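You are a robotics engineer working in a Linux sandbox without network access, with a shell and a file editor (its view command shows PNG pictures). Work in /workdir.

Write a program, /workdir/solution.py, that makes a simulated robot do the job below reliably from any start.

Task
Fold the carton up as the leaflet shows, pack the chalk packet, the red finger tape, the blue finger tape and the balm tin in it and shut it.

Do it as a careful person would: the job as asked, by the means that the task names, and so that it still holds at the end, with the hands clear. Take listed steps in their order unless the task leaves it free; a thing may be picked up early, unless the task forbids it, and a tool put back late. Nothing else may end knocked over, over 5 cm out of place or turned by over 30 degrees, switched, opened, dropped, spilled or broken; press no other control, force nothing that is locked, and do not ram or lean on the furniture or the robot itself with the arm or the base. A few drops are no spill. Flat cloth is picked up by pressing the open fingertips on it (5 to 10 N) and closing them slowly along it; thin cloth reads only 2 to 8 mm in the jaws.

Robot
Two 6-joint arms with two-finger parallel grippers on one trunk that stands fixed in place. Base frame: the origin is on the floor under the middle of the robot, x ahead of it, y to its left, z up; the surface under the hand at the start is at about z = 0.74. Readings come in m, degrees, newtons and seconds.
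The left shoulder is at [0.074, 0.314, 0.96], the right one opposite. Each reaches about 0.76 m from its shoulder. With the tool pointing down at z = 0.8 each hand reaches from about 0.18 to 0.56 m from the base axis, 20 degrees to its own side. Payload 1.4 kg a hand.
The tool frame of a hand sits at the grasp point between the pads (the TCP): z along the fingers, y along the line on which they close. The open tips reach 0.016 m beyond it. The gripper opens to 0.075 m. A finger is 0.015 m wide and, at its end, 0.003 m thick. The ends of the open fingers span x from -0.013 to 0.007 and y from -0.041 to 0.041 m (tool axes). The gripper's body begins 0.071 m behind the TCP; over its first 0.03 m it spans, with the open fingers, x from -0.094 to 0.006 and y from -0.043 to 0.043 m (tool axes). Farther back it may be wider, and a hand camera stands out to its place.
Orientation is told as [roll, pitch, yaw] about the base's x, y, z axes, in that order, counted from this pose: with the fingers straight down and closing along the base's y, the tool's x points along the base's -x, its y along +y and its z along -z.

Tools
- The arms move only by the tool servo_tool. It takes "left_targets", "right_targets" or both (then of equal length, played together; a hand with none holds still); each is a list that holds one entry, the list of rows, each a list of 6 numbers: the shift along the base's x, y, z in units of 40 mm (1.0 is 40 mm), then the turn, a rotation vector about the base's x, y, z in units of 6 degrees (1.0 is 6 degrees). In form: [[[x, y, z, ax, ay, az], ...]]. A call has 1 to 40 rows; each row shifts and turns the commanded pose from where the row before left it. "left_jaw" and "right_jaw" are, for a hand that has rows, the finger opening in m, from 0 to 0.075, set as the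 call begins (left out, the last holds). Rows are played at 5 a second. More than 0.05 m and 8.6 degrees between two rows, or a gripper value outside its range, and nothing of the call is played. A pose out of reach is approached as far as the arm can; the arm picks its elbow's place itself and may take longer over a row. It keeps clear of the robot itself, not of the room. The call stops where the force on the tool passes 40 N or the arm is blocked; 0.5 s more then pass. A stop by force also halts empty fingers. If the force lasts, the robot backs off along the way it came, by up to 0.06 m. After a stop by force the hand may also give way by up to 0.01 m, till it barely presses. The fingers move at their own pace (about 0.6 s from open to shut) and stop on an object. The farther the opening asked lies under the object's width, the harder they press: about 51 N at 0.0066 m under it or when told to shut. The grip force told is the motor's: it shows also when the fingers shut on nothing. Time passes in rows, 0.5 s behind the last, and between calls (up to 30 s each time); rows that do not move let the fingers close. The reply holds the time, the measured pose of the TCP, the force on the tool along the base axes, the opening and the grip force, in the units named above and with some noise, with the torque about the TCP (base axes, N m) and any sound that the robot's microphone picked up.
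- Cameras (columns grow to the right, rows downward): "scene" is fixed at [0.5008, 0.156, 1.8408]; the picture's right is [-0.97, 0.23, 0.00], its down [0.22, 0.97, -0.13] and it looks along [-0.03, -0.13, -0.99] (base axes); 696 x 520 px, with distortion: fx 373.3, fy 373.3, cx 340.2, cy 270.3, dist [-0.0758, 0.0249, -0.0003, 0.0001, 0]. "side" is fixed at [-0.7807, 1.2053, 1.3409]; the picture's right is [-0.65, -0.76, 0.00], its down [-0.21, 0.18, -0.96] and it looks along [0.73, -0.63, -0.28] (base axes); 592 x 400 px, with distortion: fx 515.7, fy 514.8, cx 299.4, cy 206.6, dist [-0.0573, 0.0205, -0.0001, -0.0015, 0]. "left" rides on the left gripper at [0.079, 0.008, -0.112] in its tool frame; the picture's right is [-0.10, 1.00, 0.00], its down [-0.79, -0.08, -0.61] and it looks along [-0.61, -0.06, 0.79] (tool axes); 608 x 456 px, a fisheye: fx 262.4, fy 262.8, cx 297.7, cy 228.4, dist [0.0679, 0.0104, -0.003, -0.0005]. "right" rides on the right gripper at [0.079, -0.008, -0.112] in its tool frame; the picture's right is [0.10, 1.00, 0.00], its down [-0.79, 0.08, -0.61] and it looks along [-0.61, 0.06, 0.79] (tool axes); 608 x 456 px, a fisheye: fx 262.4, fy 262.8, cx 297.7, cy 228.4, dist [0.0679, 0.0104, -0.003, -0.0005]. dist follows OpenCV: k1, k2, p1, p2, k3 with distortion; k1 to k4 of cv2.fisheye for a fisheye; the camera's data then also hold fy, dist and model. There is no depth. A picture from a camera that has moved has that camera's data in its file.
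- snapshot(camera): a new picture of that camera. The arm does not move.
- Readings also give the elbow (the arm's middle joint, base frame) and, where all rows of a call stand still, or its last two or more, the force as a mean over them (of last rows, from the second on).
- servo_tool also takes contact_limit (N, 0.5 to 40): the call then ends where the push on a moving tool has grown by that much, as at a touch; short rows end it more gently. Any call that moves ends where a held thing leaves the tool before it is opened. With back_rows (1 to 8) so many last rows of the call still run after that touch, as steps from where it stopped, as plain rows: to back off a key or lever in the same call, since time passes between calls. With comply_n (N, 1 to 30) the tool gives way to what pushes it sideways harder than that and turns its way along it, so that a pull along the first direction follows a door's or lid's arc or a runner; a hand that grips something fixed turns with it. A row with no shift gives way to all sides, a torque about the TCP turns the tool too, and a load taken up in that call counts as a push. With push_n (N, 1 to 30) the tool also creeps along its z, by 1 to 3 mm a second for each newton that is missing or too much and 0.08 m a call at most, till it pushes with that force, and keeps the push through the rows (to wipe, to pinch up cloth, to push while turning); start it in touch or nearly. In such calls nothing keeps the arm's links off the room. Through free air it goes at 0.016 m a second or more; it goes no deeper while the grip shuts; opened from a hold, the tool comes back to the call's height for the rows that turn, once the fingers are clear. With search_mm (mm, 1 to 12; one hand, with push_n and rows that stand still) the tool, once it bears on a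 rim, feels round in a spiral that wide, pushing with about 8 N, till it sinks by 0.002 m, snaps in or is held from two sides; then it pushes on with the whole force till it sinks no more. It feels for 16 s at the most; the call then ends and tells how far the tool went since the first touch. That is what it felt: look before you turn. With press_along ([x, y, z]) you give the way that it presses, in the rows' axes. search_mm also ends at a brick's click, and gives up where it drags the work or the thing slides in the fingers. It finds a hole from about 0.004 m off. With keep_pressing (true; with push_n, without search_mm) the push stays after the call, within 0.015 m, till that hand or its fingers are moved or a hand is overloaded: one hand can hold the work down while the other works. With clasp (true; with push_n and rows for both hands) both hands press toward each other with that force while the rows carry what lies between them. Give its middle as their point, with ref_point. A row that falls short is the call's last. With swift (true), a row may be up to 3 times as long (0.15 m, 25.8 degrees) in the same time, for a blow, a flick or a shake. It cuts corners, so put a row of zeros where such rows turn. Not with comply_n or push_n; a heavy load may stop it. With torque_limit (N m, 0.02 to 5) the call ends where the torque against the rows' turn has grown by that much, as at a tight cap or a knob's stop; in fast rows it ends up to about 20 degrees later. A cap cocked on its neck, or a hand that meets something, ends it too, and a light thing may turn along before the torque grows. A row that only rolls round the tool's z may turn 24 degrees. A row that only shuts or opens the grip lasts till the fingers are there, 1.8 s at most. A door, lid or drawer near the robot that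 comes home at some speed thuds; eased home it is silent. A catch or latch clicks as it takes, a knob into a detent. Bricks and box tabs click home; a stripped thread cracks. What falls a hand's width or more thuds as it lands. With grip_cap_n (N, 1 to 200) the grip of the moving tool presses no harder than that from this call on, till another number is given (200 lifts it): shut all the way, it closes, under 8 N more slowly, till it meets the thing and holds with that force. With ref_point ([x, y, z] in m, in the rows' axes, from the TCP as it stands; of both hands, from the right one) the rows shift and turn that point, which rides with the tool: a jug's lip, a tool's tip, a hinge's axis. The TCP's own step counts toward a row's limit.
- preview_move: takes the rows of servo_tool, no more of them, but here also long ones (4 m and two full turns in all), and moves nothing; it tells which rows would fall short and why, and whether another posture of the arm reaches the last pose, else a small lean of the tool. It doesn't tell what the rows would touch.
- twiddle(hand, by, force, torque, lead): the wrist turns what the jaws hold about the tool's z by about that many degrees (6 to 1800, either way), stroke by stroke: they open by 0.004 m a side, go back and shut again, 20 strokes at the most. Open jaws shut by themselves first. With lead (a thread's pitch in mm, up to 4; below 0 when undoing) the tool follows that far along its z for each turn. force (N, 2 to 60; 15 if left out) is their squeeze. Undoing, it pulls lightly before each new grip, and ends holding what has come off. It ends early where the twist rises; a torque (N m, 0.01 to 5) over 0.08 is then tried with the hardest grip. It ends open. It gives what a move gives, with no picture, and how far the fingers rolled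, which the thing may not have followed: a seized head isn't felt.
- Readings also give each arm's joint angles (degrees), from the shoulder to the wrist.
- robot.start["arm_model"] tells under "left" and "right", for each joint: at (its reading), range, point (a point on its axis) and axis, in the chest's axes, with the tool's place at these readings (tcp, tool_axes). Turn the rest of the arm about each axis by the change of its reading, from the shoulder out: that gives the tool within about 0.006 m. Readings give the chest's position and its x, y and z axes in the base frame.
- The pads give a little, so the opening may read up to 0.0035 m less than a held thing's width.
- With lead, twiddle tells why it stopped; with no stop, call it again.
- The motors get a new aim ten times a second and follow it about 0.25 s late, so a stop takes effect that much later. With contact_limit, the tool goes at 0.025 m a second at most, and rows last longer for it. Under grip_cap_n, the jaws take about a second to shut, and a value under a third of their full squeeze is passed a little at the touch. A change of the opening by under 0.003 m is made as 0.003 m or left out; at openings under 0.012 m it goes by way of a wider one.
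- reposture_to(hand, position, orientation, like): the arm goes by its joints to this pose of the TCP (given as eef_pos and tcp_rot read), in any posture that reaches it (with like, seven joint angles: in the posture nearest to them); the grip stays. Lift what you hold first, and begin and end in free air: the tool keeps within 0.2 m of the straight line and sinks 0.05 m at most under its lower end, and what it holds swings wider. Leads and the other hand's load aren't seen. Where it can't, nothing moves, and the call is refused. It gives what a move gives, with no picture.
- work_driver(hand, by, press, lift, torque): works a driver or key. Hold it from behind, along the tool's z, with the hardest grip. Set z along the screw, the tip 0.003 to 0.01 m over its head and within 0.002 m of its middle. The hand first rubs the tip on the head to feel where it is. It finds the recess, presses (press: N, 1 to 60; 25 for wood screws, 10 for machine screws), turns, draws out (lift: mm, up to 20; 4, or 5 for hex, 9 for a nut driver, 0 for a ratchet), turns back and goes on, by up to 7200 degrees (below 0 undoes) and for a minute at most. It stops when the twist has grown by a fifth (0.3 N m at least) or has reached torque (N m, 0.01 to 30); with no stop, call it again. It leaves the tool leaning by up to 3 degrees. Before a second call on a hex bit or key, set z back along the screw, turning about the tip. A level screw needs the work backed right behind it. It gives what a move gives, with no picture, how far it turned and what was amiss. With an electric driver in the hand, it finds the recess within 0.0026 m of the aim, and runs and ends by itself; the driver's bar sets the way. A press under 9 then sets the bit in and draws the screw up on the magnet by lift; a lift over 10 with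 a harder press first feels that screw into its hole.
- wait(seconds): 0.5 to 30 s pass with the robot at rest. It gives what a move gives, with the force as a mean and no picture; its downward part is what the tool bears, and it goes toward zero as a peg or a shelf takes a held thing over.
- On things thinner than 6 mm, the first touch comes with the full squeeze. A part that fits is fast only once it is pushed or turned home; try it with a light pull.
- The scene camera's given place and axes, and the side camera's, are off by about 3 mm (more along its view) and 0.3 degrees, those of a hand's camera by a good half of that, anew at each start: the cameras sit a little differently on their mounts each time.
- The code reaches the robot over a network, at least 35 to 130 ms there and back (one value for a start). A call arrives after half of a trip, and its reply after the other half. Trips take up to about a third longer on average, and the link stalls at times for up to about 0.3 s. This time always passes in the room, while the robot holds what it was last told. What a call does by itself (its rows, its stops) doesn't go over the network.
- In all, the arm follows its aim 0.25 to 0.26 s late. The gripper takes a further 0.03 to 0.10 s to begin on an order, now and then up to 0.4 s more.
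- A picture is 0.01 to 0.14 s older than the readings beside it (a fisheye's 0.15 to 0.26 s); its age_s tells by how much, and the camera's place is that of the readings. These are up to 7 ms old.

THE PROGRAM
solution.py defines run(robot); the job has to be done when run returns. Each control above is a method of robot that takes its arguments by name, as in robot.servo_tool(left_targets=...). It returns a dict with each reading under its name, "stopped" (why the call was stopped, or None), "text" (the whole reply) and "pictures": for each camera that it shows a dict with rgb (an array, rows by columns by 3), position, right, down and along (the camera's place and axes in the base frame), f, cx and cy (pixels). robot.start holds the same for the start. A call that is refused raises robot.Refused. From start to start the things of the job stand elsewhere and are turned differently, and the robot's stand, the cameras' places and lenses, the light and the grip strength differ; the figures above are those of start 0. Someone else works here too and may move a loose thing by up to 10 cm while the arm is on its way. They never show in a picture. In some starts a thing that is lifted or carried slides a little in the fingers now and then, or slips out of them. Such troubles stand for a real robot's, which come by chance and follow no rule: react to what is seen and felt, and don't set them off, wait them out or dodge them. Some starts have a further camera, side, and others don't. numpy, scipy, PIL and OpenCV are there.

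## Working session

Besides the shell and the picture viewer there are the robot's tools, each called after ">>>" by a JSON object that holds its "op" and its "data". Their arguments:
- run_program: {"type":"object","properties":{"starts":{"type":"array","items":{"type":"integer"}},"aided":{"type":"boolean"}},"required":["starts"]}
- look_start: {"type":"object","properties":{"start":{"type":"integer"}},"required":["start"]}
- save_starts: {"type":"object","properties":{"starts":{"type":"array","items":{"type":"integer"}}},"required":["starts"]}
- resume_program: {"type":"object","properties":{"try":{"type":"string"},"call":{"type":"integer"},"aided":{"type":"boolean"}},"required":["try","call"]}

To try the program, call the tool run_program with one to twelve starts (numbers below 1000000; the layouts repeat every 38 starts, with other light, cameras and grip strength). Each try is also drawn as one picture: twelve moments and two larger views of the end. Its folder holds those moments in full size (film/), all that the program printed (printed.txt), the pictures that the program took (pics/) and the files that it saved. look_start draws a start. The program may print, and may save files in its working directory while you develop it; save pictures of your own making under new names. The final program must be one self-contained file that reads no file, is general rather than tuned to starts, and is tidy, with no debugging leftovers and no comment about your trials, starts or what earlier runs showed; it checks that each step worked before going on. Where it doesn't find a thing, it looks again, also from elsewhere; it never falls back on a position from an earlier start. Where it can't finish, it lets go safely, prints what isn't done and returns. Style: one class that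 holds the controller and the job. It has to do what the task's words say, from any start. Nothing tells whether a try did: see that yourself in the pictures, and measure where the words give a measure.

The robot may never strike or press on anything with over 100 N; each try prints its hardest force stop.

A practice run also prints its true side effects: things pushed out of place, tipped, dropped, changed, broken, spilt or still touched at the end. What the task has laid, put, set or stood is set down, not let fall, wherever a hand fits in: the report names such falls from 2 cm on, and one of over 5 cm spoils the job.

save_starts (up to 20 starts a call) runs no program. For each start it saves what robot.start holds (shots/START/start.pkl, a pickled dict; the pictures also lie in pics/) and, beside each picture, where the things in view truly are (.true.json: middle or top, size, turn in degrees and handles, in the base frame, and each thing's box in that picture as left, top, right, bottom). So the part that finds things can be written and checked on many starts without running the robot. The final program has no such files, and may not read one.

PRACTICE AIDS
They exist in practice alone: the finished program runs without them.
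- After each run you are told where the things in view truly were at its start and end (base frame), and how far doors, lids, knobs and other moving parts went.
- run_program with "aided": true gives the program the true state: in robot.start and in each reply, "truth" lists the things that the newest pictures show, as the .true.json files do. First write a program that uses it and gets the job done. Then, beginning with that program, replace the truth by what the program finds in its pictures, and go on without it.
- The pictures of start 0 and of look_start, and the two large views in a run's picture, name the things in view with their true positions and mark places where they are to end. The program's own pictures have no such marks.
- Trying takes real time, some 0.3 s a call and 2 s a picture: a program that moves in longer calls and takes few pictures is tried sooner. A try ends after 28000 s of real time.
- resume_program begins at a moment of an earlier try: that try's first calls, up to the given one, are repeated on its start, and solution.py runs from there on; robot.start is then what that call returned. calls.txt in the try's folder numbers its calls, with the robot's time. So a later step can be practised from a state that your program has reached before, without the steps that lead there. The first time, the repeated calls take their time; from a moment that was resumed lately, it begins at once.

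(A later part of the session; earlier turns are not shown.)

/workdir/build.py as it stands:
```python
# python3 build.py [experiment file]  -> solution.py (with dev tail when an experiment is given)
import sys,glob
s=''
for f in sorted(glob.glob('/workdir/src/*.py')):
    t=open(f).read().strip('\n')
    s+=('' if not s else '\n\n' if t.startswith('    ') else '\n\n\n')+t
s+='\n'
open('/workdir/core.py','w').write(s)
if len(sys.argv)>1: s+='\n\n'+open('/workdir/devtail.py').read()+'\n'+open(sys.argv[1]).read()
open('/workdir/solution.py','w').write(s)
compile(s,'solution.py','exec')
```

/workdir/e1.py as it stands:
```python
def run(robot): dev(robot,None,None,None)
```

```bash
cd /workdir && python3 sm.py 137 | sed -E 's/\?//g; s/\|e E [45][0-9] Q (8[2-9]|9[0-9])/e/g; s/\|w P [12][0-9] S (9[0-9]|10[0-9])/w/g; s/\|s P [123][0-9] S (8[7-9]|9[0-9])/s/g; s/\|br \.+/b/g; s/\|rs 8[0-9]( S (8[6-9]|9[0-9]))?/r/g' | cut -c1-700
```

```text
114:|room@261 asidebl C asideba Cbsbseeeerr|fr@776 P 13 L 45,20|roll_front <860 row 14 left : force on tool passed its limit> T ♪ww|fl P 25 S 55|bk@1125 LL 15 PB 33|cha@1194 C|red C|blu C|bal C|shut@1367 CL PL 85,96|end@1496
115:|room@256 asideba Cbsbseeeerr|fr@721 P 14 L 44,19|roll_front ♪ Tww|fl P 27 S 60|bk@1066 LL 15 PB 33|cha@1135 C|red C <1197 a finger has come down on red finger tape' [> C <1219 a finger has come down on red finger tape' [> C|blu C|bal C|shut@1353 CL PL 85,97|end@1482
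116:|room@256bsbseeeerr|fr@724 P 14 L 45,20|roll_front ♪ Tww|fl P 25 S 58|bk@1072 LL 16 PB 32|cha@1141 C|red C|blu C|bal C|shut@1313 CL PL 85,97|end@1448
117:|room@261 asidere C asideba Cbsbs|e E 45 Q 81 Q 91eeerr|fr@800 P 14 L 45,21|roll_front ♪ Tww|fl P 26 S 54|bk@1151 LL 16 PB 33|cha@1220 C|red C|blu C|bal C|shut@1394 CL PL 86,95|end@1525
118:|room@256 asidech C asidebl Cbsbseeeerr|fr@784 P 12 L 45,19|roll_front ♪ Tww|fl P 25 S 55|bk@1136 LL 15 PB 34|cha@1205 C|red C|blu C|bal C|shut@1375 CL PL 85,97|end@1502
119:|room@256 asideba Cb|s P 15 P 28 S 85 S 88bs|e E 42 Q 79 Q 90eeerr|fr@838 P 13 L 44,20|roll_front T ♪ww|fl P 26 S 58|bk@1183 LL 17 PB 33|cha@1252 C|red C|blu asidebl C asidebl C C|bal C|shut@1494 CL PL 87,95|end@1628
120:|room@276b|s P <344 row 28 left : arm was blocked on something o> 22 S 90b|s P <443 row 1 left : arm was blocked on something ou> 0 P 20 S 96|e E 45 Q 59 Q 82eeerr|fr@786 P 12 L 44,21|roll_front ♪ Tww|fl P 22 S 54|bk@1140 LL 15 PB 33|cha@1209 C|red C|blu C|bal C|shut@1381 CL PL 84,97|end@1512
121:|room@256bsbseeeerr|fr@755 P 13 L 47,15|roll_front T ♪ww|fl P 27 S 62|bk@1098 LL 16 PB 32|cha@1167 C|red C|blu C|bal C|shut@1339 CL PL 85,97|end@1476
125:|room@256b <327 carton does not look as expected' ['<lambda>>|s P <430 row 28 left : arm was blocked on something o> 3 P <459 row 28 left : arm was blocked on something o> 21 S 89bsbeeeerr|fr@926 P 12 L 45,19|roll_front ♪ Tw|w P <1140 work is too near for right ' ['act', 1478, '>b P Sb|fl P 26 S 58|bk@1340 LL 14 PB 33|cha@1409 C|red C|blu C|bal C|shut@1581 CL PL 86,96|end@1720
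133:|room@256 asidere C asidere C asidebl Cb|s P <406 row 28 left : arm was blocked on something o> 20 S 90bsbeeeerr|fr@880 P 15 L 47,14|roll_front ♪ Tw|w P <1097 work is too near for right ' ['act', 1478, '>b P Sb|fl P 28 S 58|bk@1296 LL 16 PB 33|cha@1365 asidech draw asidech C C|red C|blu C|bal asideba C C|shut@1626 CL PL 86,95|end@1761
141:|room@271b|s P <376 row 28 left : arm was blocked on something o> 23 S 89b|s P <479 row 27 left : force on tool passed its limit> 20 S 95eeeerr|fr@762 P 15 L 44,19|roll_front <835 inner wall does not go over ears' ['act_or_s>|roll_front T T L L|roll_front L L L L L|roll_front|roll_front L L 1279 EXC [('logged', 1943), ('f', 1970), ('fold_front', 1380), ('fold', 1095), ('persist', 470)] Fault("the inner wall's tabs do not click in")
|end@1288
151:|room@256 asidere Cb <324 carton does not look as expected' ['<lambda>>|s P 0 P 0 P <447 row 27 left : arm was blocked on something o> 19 S 91bsbeeeerr|fr@905 P 14 L 47,14|roll_front ♪ Tw|w P <1122 work is too near for right ' ['act', 1478, '>b P <1172 row 12 right : arm was blocked on something > P <1190 row 12 right : arm was blocked on something > P <1208 row 12 right : arm was blocked on something > P <1226 row 12 right : arm was blocked on something > P <1244 row 12 right : arm was blocked on something > P <1262 row 12 right : arm was blocked on something > P <1280 row 12 right : arm was blocked on something > P <1298 row 12 right : arm was blocked on something > P <1316 row 12 righ
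|end@1331
```

```bash
cd /workdir && wc -l src/*.py && cat go.sh && cat lg.sh && cat mv.sh
```

```text
   130 src/a_head.py
   281 src/a_shape.py
    56 src/b_class.py
   277 src/c_arm.py
   222 src/d_see.py
   167 src/e_about.py
   419 src/f_fold.py
   225 src/g_pack.py
    85 src/h_shut.py
  1862 total
#!/bin/bash
# go.sh FIRST LAST [RUN CALL [START]]   (FIRST/LAST may be -)
cd /workdir; F=$([ "$1" = - ] && echo None || echo "'$1'"); L=$([ "$2" = - ] && echo None || echo "'$2'")
cat x_extra.py > e1.py 2>/dev/null
echo "def run(robot): dev(robot,$([ -n "$3" ] && echo "($3,$4,'${5:-*}')" || echo None),$F,$L)" >> e1.py
python3 build.py e1.py
#!/bin/bash
# lg.sh nLines [run [start]]   (G=pattern filters)
cd /workdir; R=$(printf %03d ${2:-$((10#$(ls runs|tail -1|cut -c1-3)))})
for D in runs/${R}_start${3:-*}; do echo $D
sed -E 's/\. +/ /g; s/\.\]/]/g; s/\[ +/[/g; s/ +\]/]/g; s/ +/ /g; s/array//g; s/\b0\.([0-9])/.\1/g' $D/log.txt | grep -E "${G:-.}" | cut -c1-${W:-230} | tail -n $1; done
#!/bin/bash
# mv.sh FROM TO [run [start]]
cd /workdir; R=$(printf %03d ${3:-$((10#$(ls runs|tail -1|cut -c1-3)))})
awk -v a=$1 -v b=$2 '$1>=a&&$1<=b' runs/${R}_start${4:-*}/moves.txt | sed -E 's/\. +/ /g; s/\.\]/]/g; s/\[ +/[/g; s/ +\]/]/g; s/ +/ /g; s/-0([] ])/0\1/g; s/\b0\.([0-9])/.\1/g'
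```

```bash
cd /workdir && cat src/f_fold.py
```

```text
    # ------------------------------------------------------------------ folding

    def crease(self, part, shift, camera):
        """The crease of a part whose parent lies flat, `shift` (x, y) along from its middle."""
        panel = PANELS[part]
        return Crease(self.at(*(panel.outward * panel.crease)[:2] + shift, CARD / 2),
                      about(UP, self.place[2]) @ panel.outward, panel.width, camera)

    def start_fold(self, hand, crease, angle, attempt):
        """Bend flat card up: the inner finger, the heel, holds it down behind the crease; the outer one, the claw,
        takes its edge; and the hand rolls."""
        def heel(opening):
            return finger(level, -crease.out, opening + 0.002)

        def claw():
            return self.place_of(hand, finger(level, crease.out, self.width(hand))) @ crease.out

        def rolled(roll, force, share=1, closing=0):
            turn, opening = about(axis, roll) @ level, self.width(hand) - closing
            return Way(foot + turn @ (heel(opening * share) - heel(opening)), turn, force, heel(opening * share))

        def plan(lean):
            turn = slant(crease.camera, lean, crease.out, -2.7)
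            return [Way(foot, about(axis, roll) @ turn, press, finger(turn, -crease.out, opening))
                    for roll, opening in ((-2.5, JAW), (12, JAW), (24, JAW), (37, JAW), (37, 0.05))]

        axis, press = np.cross(crease.out, UP), -26 * UP - 4 * crease.out
        foot = crease.at - crease.out * (JAW - crease.width * cos(angle) - 0.007) + CARD / 2 * UP
        if foot[0] < self.edge + 0.03:
            raise OutOfReach(hand, self.edge + 0.038 - foot[0])
        level = about(axis, 2.5) @ self.choose(hand, map(plan, (0, 12, 22, 28)))[0].turn
        self.travel(hand, Way(foot + 0.009 * UP, about(axis, -2) @ level, spot=heel(JAW)), JAW)
        askew = np.degrees(between(self.chain(hand, self.joints(hand))[1], self.pose(hand)[1])) @ axis
        touch, idle = np.interp(abs(askew), [3, 6], [25, 16]), self.now[hand + "_torque"] @ axis
        self.move({hand: [rolled(-2, -6 * UP, 0), rolled(0, -touch * UP, 0.2)]}, step=0.004, degrees=0.5)
        for part in np.linspace(0, 1, 10)[:-1]:
            share = (idle - self.now[hand + "_torque"] @ axis) / (touch * JAW / 2)
            if share > (0.5, 0.7, 0.25)[attempt % 3]:
                break
            self.move({hand: rolled(4 * (part + 1 / 9), -touch * UP, 0.2 + 0.8 * (part + 1 / 9))})
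        for opening in 0.068, 0.063, 0.058:
            before = claw()
            self.grip(hand, opening, cap=200, rows=2)
            if before - claw() < 0.0025 or self.now[hand + "_gripper_force"] > 10:
                break
        foot = np.r_[self.place_of(hand, heel(self.width(hand)))[:2], TABLE + CARD]
        ways = [rolled(4 * share, press, 0.2 + 0.8 * share) for share in np.linspace(part, 1, 7)[1:]]
        self.move({hand: ways + [rolled(20, press, 1, 0.005), rolled(37, press, 1, 0.012)]},
                  degrees=2, jaws={hand: 0.035}, cap=12 + attempt % 4)
        self.move({hand: rolled(37, -5 * UP)}, jaws={hand: JAW}, cap=200)
        self.move({hand: [raised(rolled(37, 0 * UP), TABLE + 0.007), raised(rolled(15, 0 * UP), TABLE + 0.063)]})

    def swing(self, hand, crease, start, end, press=0, seconds=0, tilts=(7, 1, -5), leans=(15, 25), opening=JAW):
        """Push started card over its crease with the outer finger's pad, and press it there for a while."""
        def contact(angle, tilt=0):
            inset = min(np.interp(angle, [60, 110], [0.010, 0.012]), crease.width * sin(min(angle, 90)) - 0.002)
            if angle < 86 - tilt:
                return crease.at + rising(out, angle) * crease.width - inset * (UP + out * sin(tilt))
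            return crease.at + rising(out, angle) * (crease.width - inset) - rising(out, angle + 90) * CARD / 2

        def plan(tilt, lean):
            turn = slant(crease.camera, lean, -out, tilt)
            spot = finger(turn, out, opening) + 0.002 * X
            return [Way(contact(start, tilt) + out * 0.012, turn, spot=spot)] + [
                Way(contact(angle, tilt), turn, -rising(out, angle) * 5 * ramp(angle, 75, 35), spot) for angle in angles]

        out, last = crease.out, end - 15 * (press > 0)
        angles = np.linspace(start, last, 2 + int((last - start) / 16))
        first, touch, *ways = self.choose(hand, (plan(tilt, lean) for tilt in tilts for lean in leans))
        self.travel(hand, first, opening)
        self.move({hand: touch}, step=0.01)
        self.lead(hand, [(way, rising(out, angle + 90)) for way, angle in zip(ways, angles[1:])],
                  0.21 / crease.width * ramp(start, 95, 45), 8 if press else 12)
        if press:
            self.move({hand: first._replace(at=contact(end), force=unit(rising(out, end + 90) - UP) * press)}, step=0.004)
        if seconds:
            self.call("wait", seconds=seconds)
        back = [crease.at + rising(out, angle) * (crease.width - 0.008) - rising(out, angle + 90) * CARD
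                for angle in np.arange(end, 85, -12)]
        self.move({hand: [first._replace(at=at) for at in back + [crease.at + out * 0.012 + UP * 0.08]]}, step=0.015)

    def fold_sides(self):
        self.fold_side(-self.near)
        self.bring(max(self.bench[0], self.edge + 0.114))
        self.fold_side(self.near)

    def fold_side(self, sign):
        """Card springs back, so a side is folded well past upright, harder each time, till it stays."""
        hand, name = self.front, SIDE_NAMES[sign]
        side, press, unsure = f"{name} side", 12 if sign == self.near else 14.5, {}

        def act(attempt):
            nonlocal press
            crease, angle = self.crease(side, (0, -0.023), self.outward(hand)), self.folds[side]
            if angle < 17:
                unsure[side] = 0, angle + 40
                self.withdraw(self.back)
                self.start_fold(hand, crease, angle, attempt)
                return
            press = min(20, press + np.clip(0.6 * (89 - angle), 1, 3) * (angle > 70))
            unsure.update({side: (10, 110), f"{name} front ear": (-50, 10), f"{name} back ear": (-50, 10)})
            self.hold(self.back, (0, 0.065, CARD), 30, 22)
            self.swing(hand, crease, min(angle, 75), 150, press, 15)

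        self.fold(f"the {side} does not stay up", lambda: self.look_at_side(sign, unsure),
                  lambda: self.folds[side] > 86.5, act, 12)

    def look_at_side(self, sign, unsure):
        self.look(self.front, (0.04 * sign, -0.11), self.outward(self.front), unsure, 28)

    def fold_ears(self):
        self.bring_back()
        for hand in self.back, self.front:
            self.withdraw(self.other(hand))
            for sign in self.near, -self.near:
                self.fold_ear(hand, sign)
        for sign in -self.near, self.near:
            self.right_side(sign)

    def right_side(self, sign):
        """A side that has sagged would hold its ears up in the way of the inner wall."""
        side, tries = f"{SIDE_NAMES[sign]} side", 0

        def act(_):
            nonlocal tries
            tries += 1
            self.hold(self.back, (0, 0.108, CARD), 30, 24)
            self.swing(self.front, self.crease(side, (0, -0.01), self.outward(self.front)), 72, 93 + 4 * tries)

        self.fold(f"the {side} sags", lambda: self.look_at_side(sign, {side: (66, 100)}),
                  lambda: self.folds[side] > 87.5 - 2 * tries, act, 6)

    def fold_ear(self, hand, sign):
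        back = hand == self.back
        ear = f"{SIDE_NAMES[sign]} {'back' if back else 'front'} ear"
        end, gap = 1 if back else -1, 0.014

        def act(attempt):
            nonlocal gap
            self.hold(self.other(hand), *(((0, -0.05, CARD), 30, 15) if back else ((0, 0.108, CARD), 30, 24)))
            corner = self.at(sign * 0.0965, end * 0.078)
            axes = self.outward(hand), -sign * self.near * self.robotward
            if self.folds[ear] < 30 and attempt % 3 < 2:
                self.start_ear(hand, corner, *axes, self.folds[ear])
            else:
                gap = max(0.007, gap - 0.004 * (self.folds[ear] > 65))
                self.squeeze_ear(hand, corner, *axes, np.clip(self.folds[ear], 30, 60), gap)

        self.fold(f"the {ear} does not stay in",
                  lambda: self.look(hand, (0.04 * sign, 0.11 * end), self.outward(hand), {ear: (-50, 120)}),
                  lambda: self.folds[ear] > 81, act, 8)

    def start_ear(self, hand, corner, ahead, inward, start):
        """Push an ear, which stands `ahead` from its corner, round to the inside with the outer finger's pad."""
        def plan(yaw, lean, tilt):
            ways = []
            for angle in np.r_[start - 17, start - 3, np.linspace(start + 5, 85, 10), 60, 30]:
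                twist = np.interp(angle, [0, 50], [0, yaw])
                across = inward * cos(angle) - ahead * sin(angle)
                facing = inward * cos(twist) - ahead * sin(twist)
                turn = slant(ahead * cos(twist) + inward * sin(twist), lean, facing, tilt)
                ways.append(Way(corner + (ahead * cos(angle) + inward * sin(angle)) * 0.047
                                - across * np.interp(angle - twist, [0, 60], [0.0015, 0.007])
                                + UP * np.interp(angle, [0, 60], [0.012, 0.02]),
                                turn, across * 2 * (1 < len(ways) < 12), finger(turn, -facing, 0.06)))
            return ways + [raised(ways[-1], TABLE + 0.065)]

        self.grip(hand, 0.06, cap=200, rows=3)
        ways = self.choose(hand, (plan(yaw, *tilts) for yaw in (35, 20, 5) for tilts in ((20, 8), (28, 8), (28, 3))))
        self.travel(hand, ways[0])
        self.move({hand: ways[1:12]}, step=0.012)
        self.move({hand: ways[12:]}, step=0.012)

    def squeeze_ear(self, hand, corner, ahead, inward, start, gap):
        """Draw an ear on round with the inner finger, and squeeze it toward its side till `gap` is left.

        The finger rises on the way, which keeps the ear's lower corner from digging in.
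        """
        def plan(yaw, lean, tilt):
            ways = []
            for angle, opening in zip(angles, [0.055] * 5 + [0.05, 0.044, 0.034, gap]):
                twist = np.interp(angle, [40, 105], [yaw, 0])
                across = inward * cos(angle) - ahead * sin(angle)
                turn = slant(ahead * cos(twist) + inward * sin(twist), lean, X, tilt)
                ways.append(Way(corner - inward * 0.001 + (ahead * cos(angle) + inward * sin(angle)) * 0.041
                                - across * 0.006 + UP * np.interp(angle, [start, 100], [0.015, 0.028]), turn,
                                across * np.interp(angle, [start, 70, 100, 130], [0, 1.5, 1.5, 0]),
                                finger(turn, inward, opening + 0.004)))
            return ways

        angles = [start - 25, start, 65, 80, 100, 115, 130, 145, 180 - np.degrees(np.arcsin((gap - 0.006) / 0.041))]
        self.grip(hand, 0.055, cap=200, rows=3)
        ways = self.choose(hand, (plan(yaw, *tilts) for yaw in (30, 15, 0)
                                  for tilts in ((20, 0), (28, 0), (20, -6), (28, 6), (28, 12))))
        self.travel(hand, ways[0])
        self.move({hand: ways[1:5]}, step=0.012)
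        self.move({hand: ways[5:7]}, step=0.008, jaws={hand: 0.044})
        self.move({hand: ways[7:]}, step=0.008, jaws={hand: gap})
        self.move({hand: raised(ways[-1], TABLE + 0.067)}, step=0.008, jaws={hand: gap + 0.012})

    def fold_front(self):
        """The inner wall is started first, but only so far that a finger gets under it: its crease has to stay stiff."""
        hand, clicks, unsure, pressed, started, lifts = self.front, self.clicks, {}, False, False, 0

        def bent(*parts):
            return sum(self.folds[part] for part in parts)

        def look():
            if self.clicks > clicks:
                unsure.clear()
                self.folds.update({"front wall": 90, "wall top": 88, "inner wall": 92})
            self.look(hand, (0, -0.12), self.robotward, unsure)

        def act(attempt):
            nonlocal pressed, started, lifts
            if bent("front wall") > 80:         # only the rolled-in inner wall keeps it so upright
                if pressed:
                    self.hold(self.back, (0.01 * self.near, 0.01, CARD), 18, 22)
                    self.travel(hand, Way(self.at(0, -0.074, 0.022), slant(self.robotward)), 0.04)
                    self.stroke_front(9 + 3 * (attempt % 3))
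                self.press_wall_top()
                pressed = True
            elif bent("front wall") < 20 and bent("wall top", "inner wall") < (6 if started else 12 + 6 * lifts):
                unsure["inner wall"], started = (0, 50), True
                self.hold(self.back, (0, 0.108, CARD), 30, 24)
                crease = Crease(self.at(0.028 * self.near, -0.134, CARD / 2), -self.lidward, 0.05, self.robotward)
                self.start_fold(hand, crease, bent("wall top", "inner wall"), attempt)
            else:
                flat, pressed = bent("front wall") < 20, False
                unsure.update({"front wall": (0, 100), "inner wall": (0, bent("inner wall") + 12 if flat else 120)})
                self.hold(self.back, (0.01 * self.near, 0.01, CARD), 18, 22)
                if flat:
                    started, lifts = False, lifts + 1
                    self.lift_front()
                    self.folds["front wall"] = 45
                else:
                    self.roll_front()
                    self.folds.update({"front wall": 90, "wall top": 70, "inner wall": 105})

        self.fold("the inner wall's tabs do not click in", look, lambda: pressed and self.clicks > clicks, act, 18)
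        self.locked = [part for part in PARTS if re.search("front|top|inner|side", part)]
        self.folds.update(dict.fromkeys(self.locked, 90.0))

    def lift_front(self):
        """Get a finger under the inner wall's raised edge and push the front wall up past upright."""
        hand, out = self.front, -self.lidward
        bends = np.cumsum([self.folds[part] for part in ("front wall", "wall top", "inner wall")])
        widths = np.array([PANELS[part].width for part in ("front wall", "wall top", "inner wall")])
        length = widths @ (cos(bends) - sin(bends)) + 0.0045
        turn = slant(self.robotward, 0, -out, 45)
        spot = finger(turn, out, JAW)
        self.travel(hand, Way(self.at(0, -0.0935 - widths @ cos(bends), 0.002), turn, spot=spot), JAW)
        self.move({hand: Way(self.at(0, -0.0815 - length, 0.002), turn, -out * 2.5, spot)}, step=0.01)
        self.move({hand: [Way(self.at(0, -0.0815) + rising(out, angle) * np.interp(angle, [4, 30, 100], [length, 0.072, 0.07]),
                              turn, rising(out, angle + 90) * 3.5 * min(1, angle / 20)
                              - rising(out, angle) * 2 * ramp(angle, 60, 30), spot)
                          for angle in np.linspace(8, 105, 16)]}, step=0.01)
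        self.move({hand: [Way(self.at(0, y, z), turn, spot=spot) for y, z in ((-0.11, 0.07), (-0.15, 0.075), (-0.17, 0.12))]})

    def roll_front(self):
        """Roll the inner wall over the ears and down with the inner finger.

        The finger pushes close to the inner wall's crease; from farther out only that one would give, not the wall top's.
        """
        hand, inward = self.front, self.lidward

        def way(y, z, opening, force=0 * UP, tilt=25):
            turn = slant(self.robotward, 0, inward, tilt)
            return Way(self.at(0, y, z), turn, force, finger(turn, inward, opening + 0.002))

        def rolling(bend, wall, opening, force):
            top = np.clip(bend - 33, 0, 90)
            return way(-0.0815 - 0.0492 * cos(wall) + 0.0067 * sin(top) + inset * sin(bend) - 0.002 * cos(bend),
                       0.0015 + 0.0492 * sin(wall) + 0.0067 * cos(top) + inset * cos(bend) + 0.002 * sin(bend),
                       opening, force)

        if self.folds["wall top"] + self.folds["inner wall"] < 50:
            opening, push, inset = 0.045, 0, 0.011
            self.travel(hand, way(-0.15, 0.067, opening), opening)
            self.move({hand: [way(-0.12, 0.067, opening), rolling(20, 90, opening, rising(inward, -10) * 4)]}, step=0.01)
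            for bend, force in (45, 12), (65, 14):
                self.move({hand: rolling(bend, 90, opening, rising(inward, -bend) * force)}, step=0.005)
        else:       # card that is bent already would slide from under the inner finger, so the outer one raises the wall
            opening, push, inset = 0.028, 3, 0.013
            self.travel(hand, way(-0.15, 0.064, 0.037, tilt=45), 0.037)
            self.lead(hand, [(way(y, 0.064, 0.037, tilt=45), inward) for y in (-0.1, -0.08, -0.066, -0.056)], 1, 6, slack=0.003)
        for more in 0, 3, 6, 9:
            pressing = rolling(82, 88, opening, (push + more) * inward - (14 + more) * UP)
            self.move({hand: pressing}, step=0.005, jaws={hand: opening})
            if self.place_of(hand, pressing.spot)[2] < TABLE + 0.051:
                break
        else:
            self.rise(hand, TABLE + 0.1)
            raise Fault("the inner wall does not go over the ears")
        self.move({hand: rolling(90, 88, 0.026, -14 * UP)}, step=0.005, jaws={hand: 0.026})
        for z, tilt in (0.044, 22), (0.036, 15), (0.026, 8):
            self.move({hand: way(-0.083 + 0.026 * cos(tilt), z, 0.026, -13 * UP, tilt)}, step=0.005)
        self.move({hand: Way(self.at(0, -0.078, 0.016), slant(self.robotward), -5 * UP)}, step=0.006, jaws={hand: 0.016})
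        for opening in 0.007, 0.03:
            self.grip(hand, opening, rows=4)
        self.stroke_front(10)

    def stroke_front(self, squeeze):
        """Pinch the double wall lightly and stroke it down, which draws the inner wall's tabs into their slots."""
        hand, turn = self.front, slant(self.robotward)
        self.move({hand: Way(self.at(0, -0.077, 0.022), turn)}, step=0.01)
        self.grip(hand, 0, cap=squeeze, rows=8)
        self.move({hand: Way(self.at(0, -0.078, 0.012), turn, -(6 + squeeze) * UP)}, step=0.001)
        self.move({hand: Way(self.at(0, -0.078, 0.008), turn)})
        for opening in 0.03, 0.06:
            self.grip(hand, opening, cap=200, rows=4)
        self.rise(hand, TABLE + 0.1)

    def press_wall_top(self):
        """Press the rolled wall down over each of its tabs, so that they click into the base."""
        hand, turn = self.front, slant(self.outward(self.front))
        self.withdraw(self.back)
        for x in -0.04, 0.04:
            self.travel(hand, Way(self.at(x, -0.078, 0.06), turn), 0)
            for force in 7, 16, 26:
                self.move({hand: Way(self.at(x, -0.078, 0.053), turn, -force * UP)})

    def crease_lid(self):
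        """The wings and the flap need the table behind the lid, so they are creased while it lies flat."""
        for sign in -self.near, self.near:
            self.crease_wing(sign)
        self.bring_back()
        self.crease_flap()

    def crease_wing(self, sign):
        hand, wing, unsure = self.back, f"{SIDE_NAMES[sign]} wing", {}

        def act(attempt):
            angle = self.folds[wing]
            if angle < 17:
                unsure[wing] = 0, angle + 45
                self.withdraw(self.front)
                self.start_fold(hand, self.crease(wing, (0, 0.22), self.lidward), angle, attempt)
            else:
                unsure[wing] = 10, 110
                self.hold(self.front, (0, 0.16, CARD), 30, 22)
                self.swing(hand, self.crease(wing, (0, 0.245), self.lidward), min(angle, 75), 168, 14, 10 * (angle > 70))

        self.fold(f"the lid's {wing} does not stay up", lambda: self.look(hand, (0.05 * sign, 0.27), self.lidward, unsure, 22),
                  lambda: self.folds[wing] > 88.5, act, 10)

    def crease_flap(self):
        """The flap is left short of square: its spring against the front wall is what keeps the lid shut."""
        hand, end, unsure = self.back, 112, {}

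        def act(attempt):
            nonlocal end
            crease, angle = self.crease("flap", (0, 0), self.robotward), self.folds["flap"]
            if angle < 17:
                unsure["flap"] = 0, angle + 40
                self.withdraw(self.front)
                self.start_fold(hand, crease, angle, attempt)
            else:
                unsure["flap"] = 10, 90
                end = min(140, end + (56 - angle) / 0.6 * (angle > 38))
                self.hold(self.front, (0, 0.195, CARD), 30, 22)
                self.swing(hand, crease, angle, end, tilts=[35], leans=(0, 12), opening=0.04)

        self.fold("the flap does not stay up", lambda: self.look(hand, (0.05 * self.near, 0.3), self.robotward, unsure),
                  lambda: self.folds["flap"] > 49, act, 10)

    def fold_back(self):
        unsure = {}

        def act(_):
            self.hold(self.front, (0, -0.01, CARD), 20, 22)
            if self.folds["back wall"] < 10:
                unsure["back wall"] = 0, 30
                self.lift_lid()
            else:
                unsure["back wall"] = 6, 60
                self.push_back_wall()

        turn = slant(self.robotward, 0, -self.lidward, 20)
        self.persist("the back wall does not come up",
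                     lambda: self.peer(self.back, Way(self.at(0.07 * self.near, 0.3, 0.17), turn), unsure),
                     lambda: self.folds["back wall"] > 28, act, 6)

    def lift_lid(self):
        """Lift the lid by its near wing, so that it stays high enough for a finger to get under it."""
        hand, lidward, turn = self.back, self.lidward, slant(self.lidward)

        def way(angle, force=0):
            at = self.at(0.09 * self.near, 0.0815, CARD / 2) + rising(lidward, angle) * 0.12 + rising(lidward, angle + 90) * 0.018
            return Way(at, turn, force * (rising(lidward, angle + 90) * 2.5 + rising(lidward, angle) * 2))

        self.travel(hand, way(self.folds["back wall"]), 0.04)
        self.grip(hand, 0, cap=10)
        self.move({hand: [way(angle, 1) for angle in np.arange(8, 61, 8.5)]}, step=0.01)
        self.move({hand: [way(angle) for angle in (50, 40, 30)]}, step=0.01)
        self.grip(hand, 0.04, cap=200)
        self.move({hand: Way(way(30).at + 0.07 * UP - 0.03 * lidward, turn)})

    def on_lid(self, wall, lid, distance):
        """A point of the lid's outside and the way to push there, with the back wall and the lid at these angles."""
        inward = rising(self.lidward, wall + lid + 90)
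        return (self.at(0, 0.0815, CARD / 2) + rising(self.lidward, wall) * 0.049
                + rising(self.lidward, wall + lid) * distance - inward * 0.002), inward

    def push_back_wall(self):
        """Push the lid up from below till the back wall stands, and hold it so till the crease has set."""
        hand, lidward = self.back, self.lidward
        turn = slant(self.robotward, 0, -lidward, 45)
        spot = finger(turn, lidward, JAW)
        under = self.on_lid(self.folds["back wall"], self.folds["lid"], 0.153)[0]
        under[2] = max(TABLE + 0.006, under[2] - 0.028)
        self.travel(hand, Way(under + lidward * 0.04, turn, spot=spot), JAW)
        self.move({hand: Way(under - lidward * 0.018, turn, spot=spot)}, step=0.015)
        steps = [self.on_lid(angle, 5, 0.128) for angle in (*range(15, 86, 10), 93)]
        self.lead(hand, [(Way(at, turn, spot=spot), inward) for at, inward in steps], 1.5, 5)
        self.call("wait", seconds=15)
        self.move({hand: [Way(self.on_lid(angle, 0, 0.128)[0], turn, spot=spot) for angle in range(80, 29, -10)]}, step=0.01)
        self.move({hand: Way(self.at(0, 0.32, 0.1), turn, spot=spot)})
        self.folds["back wall"] = 42
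```

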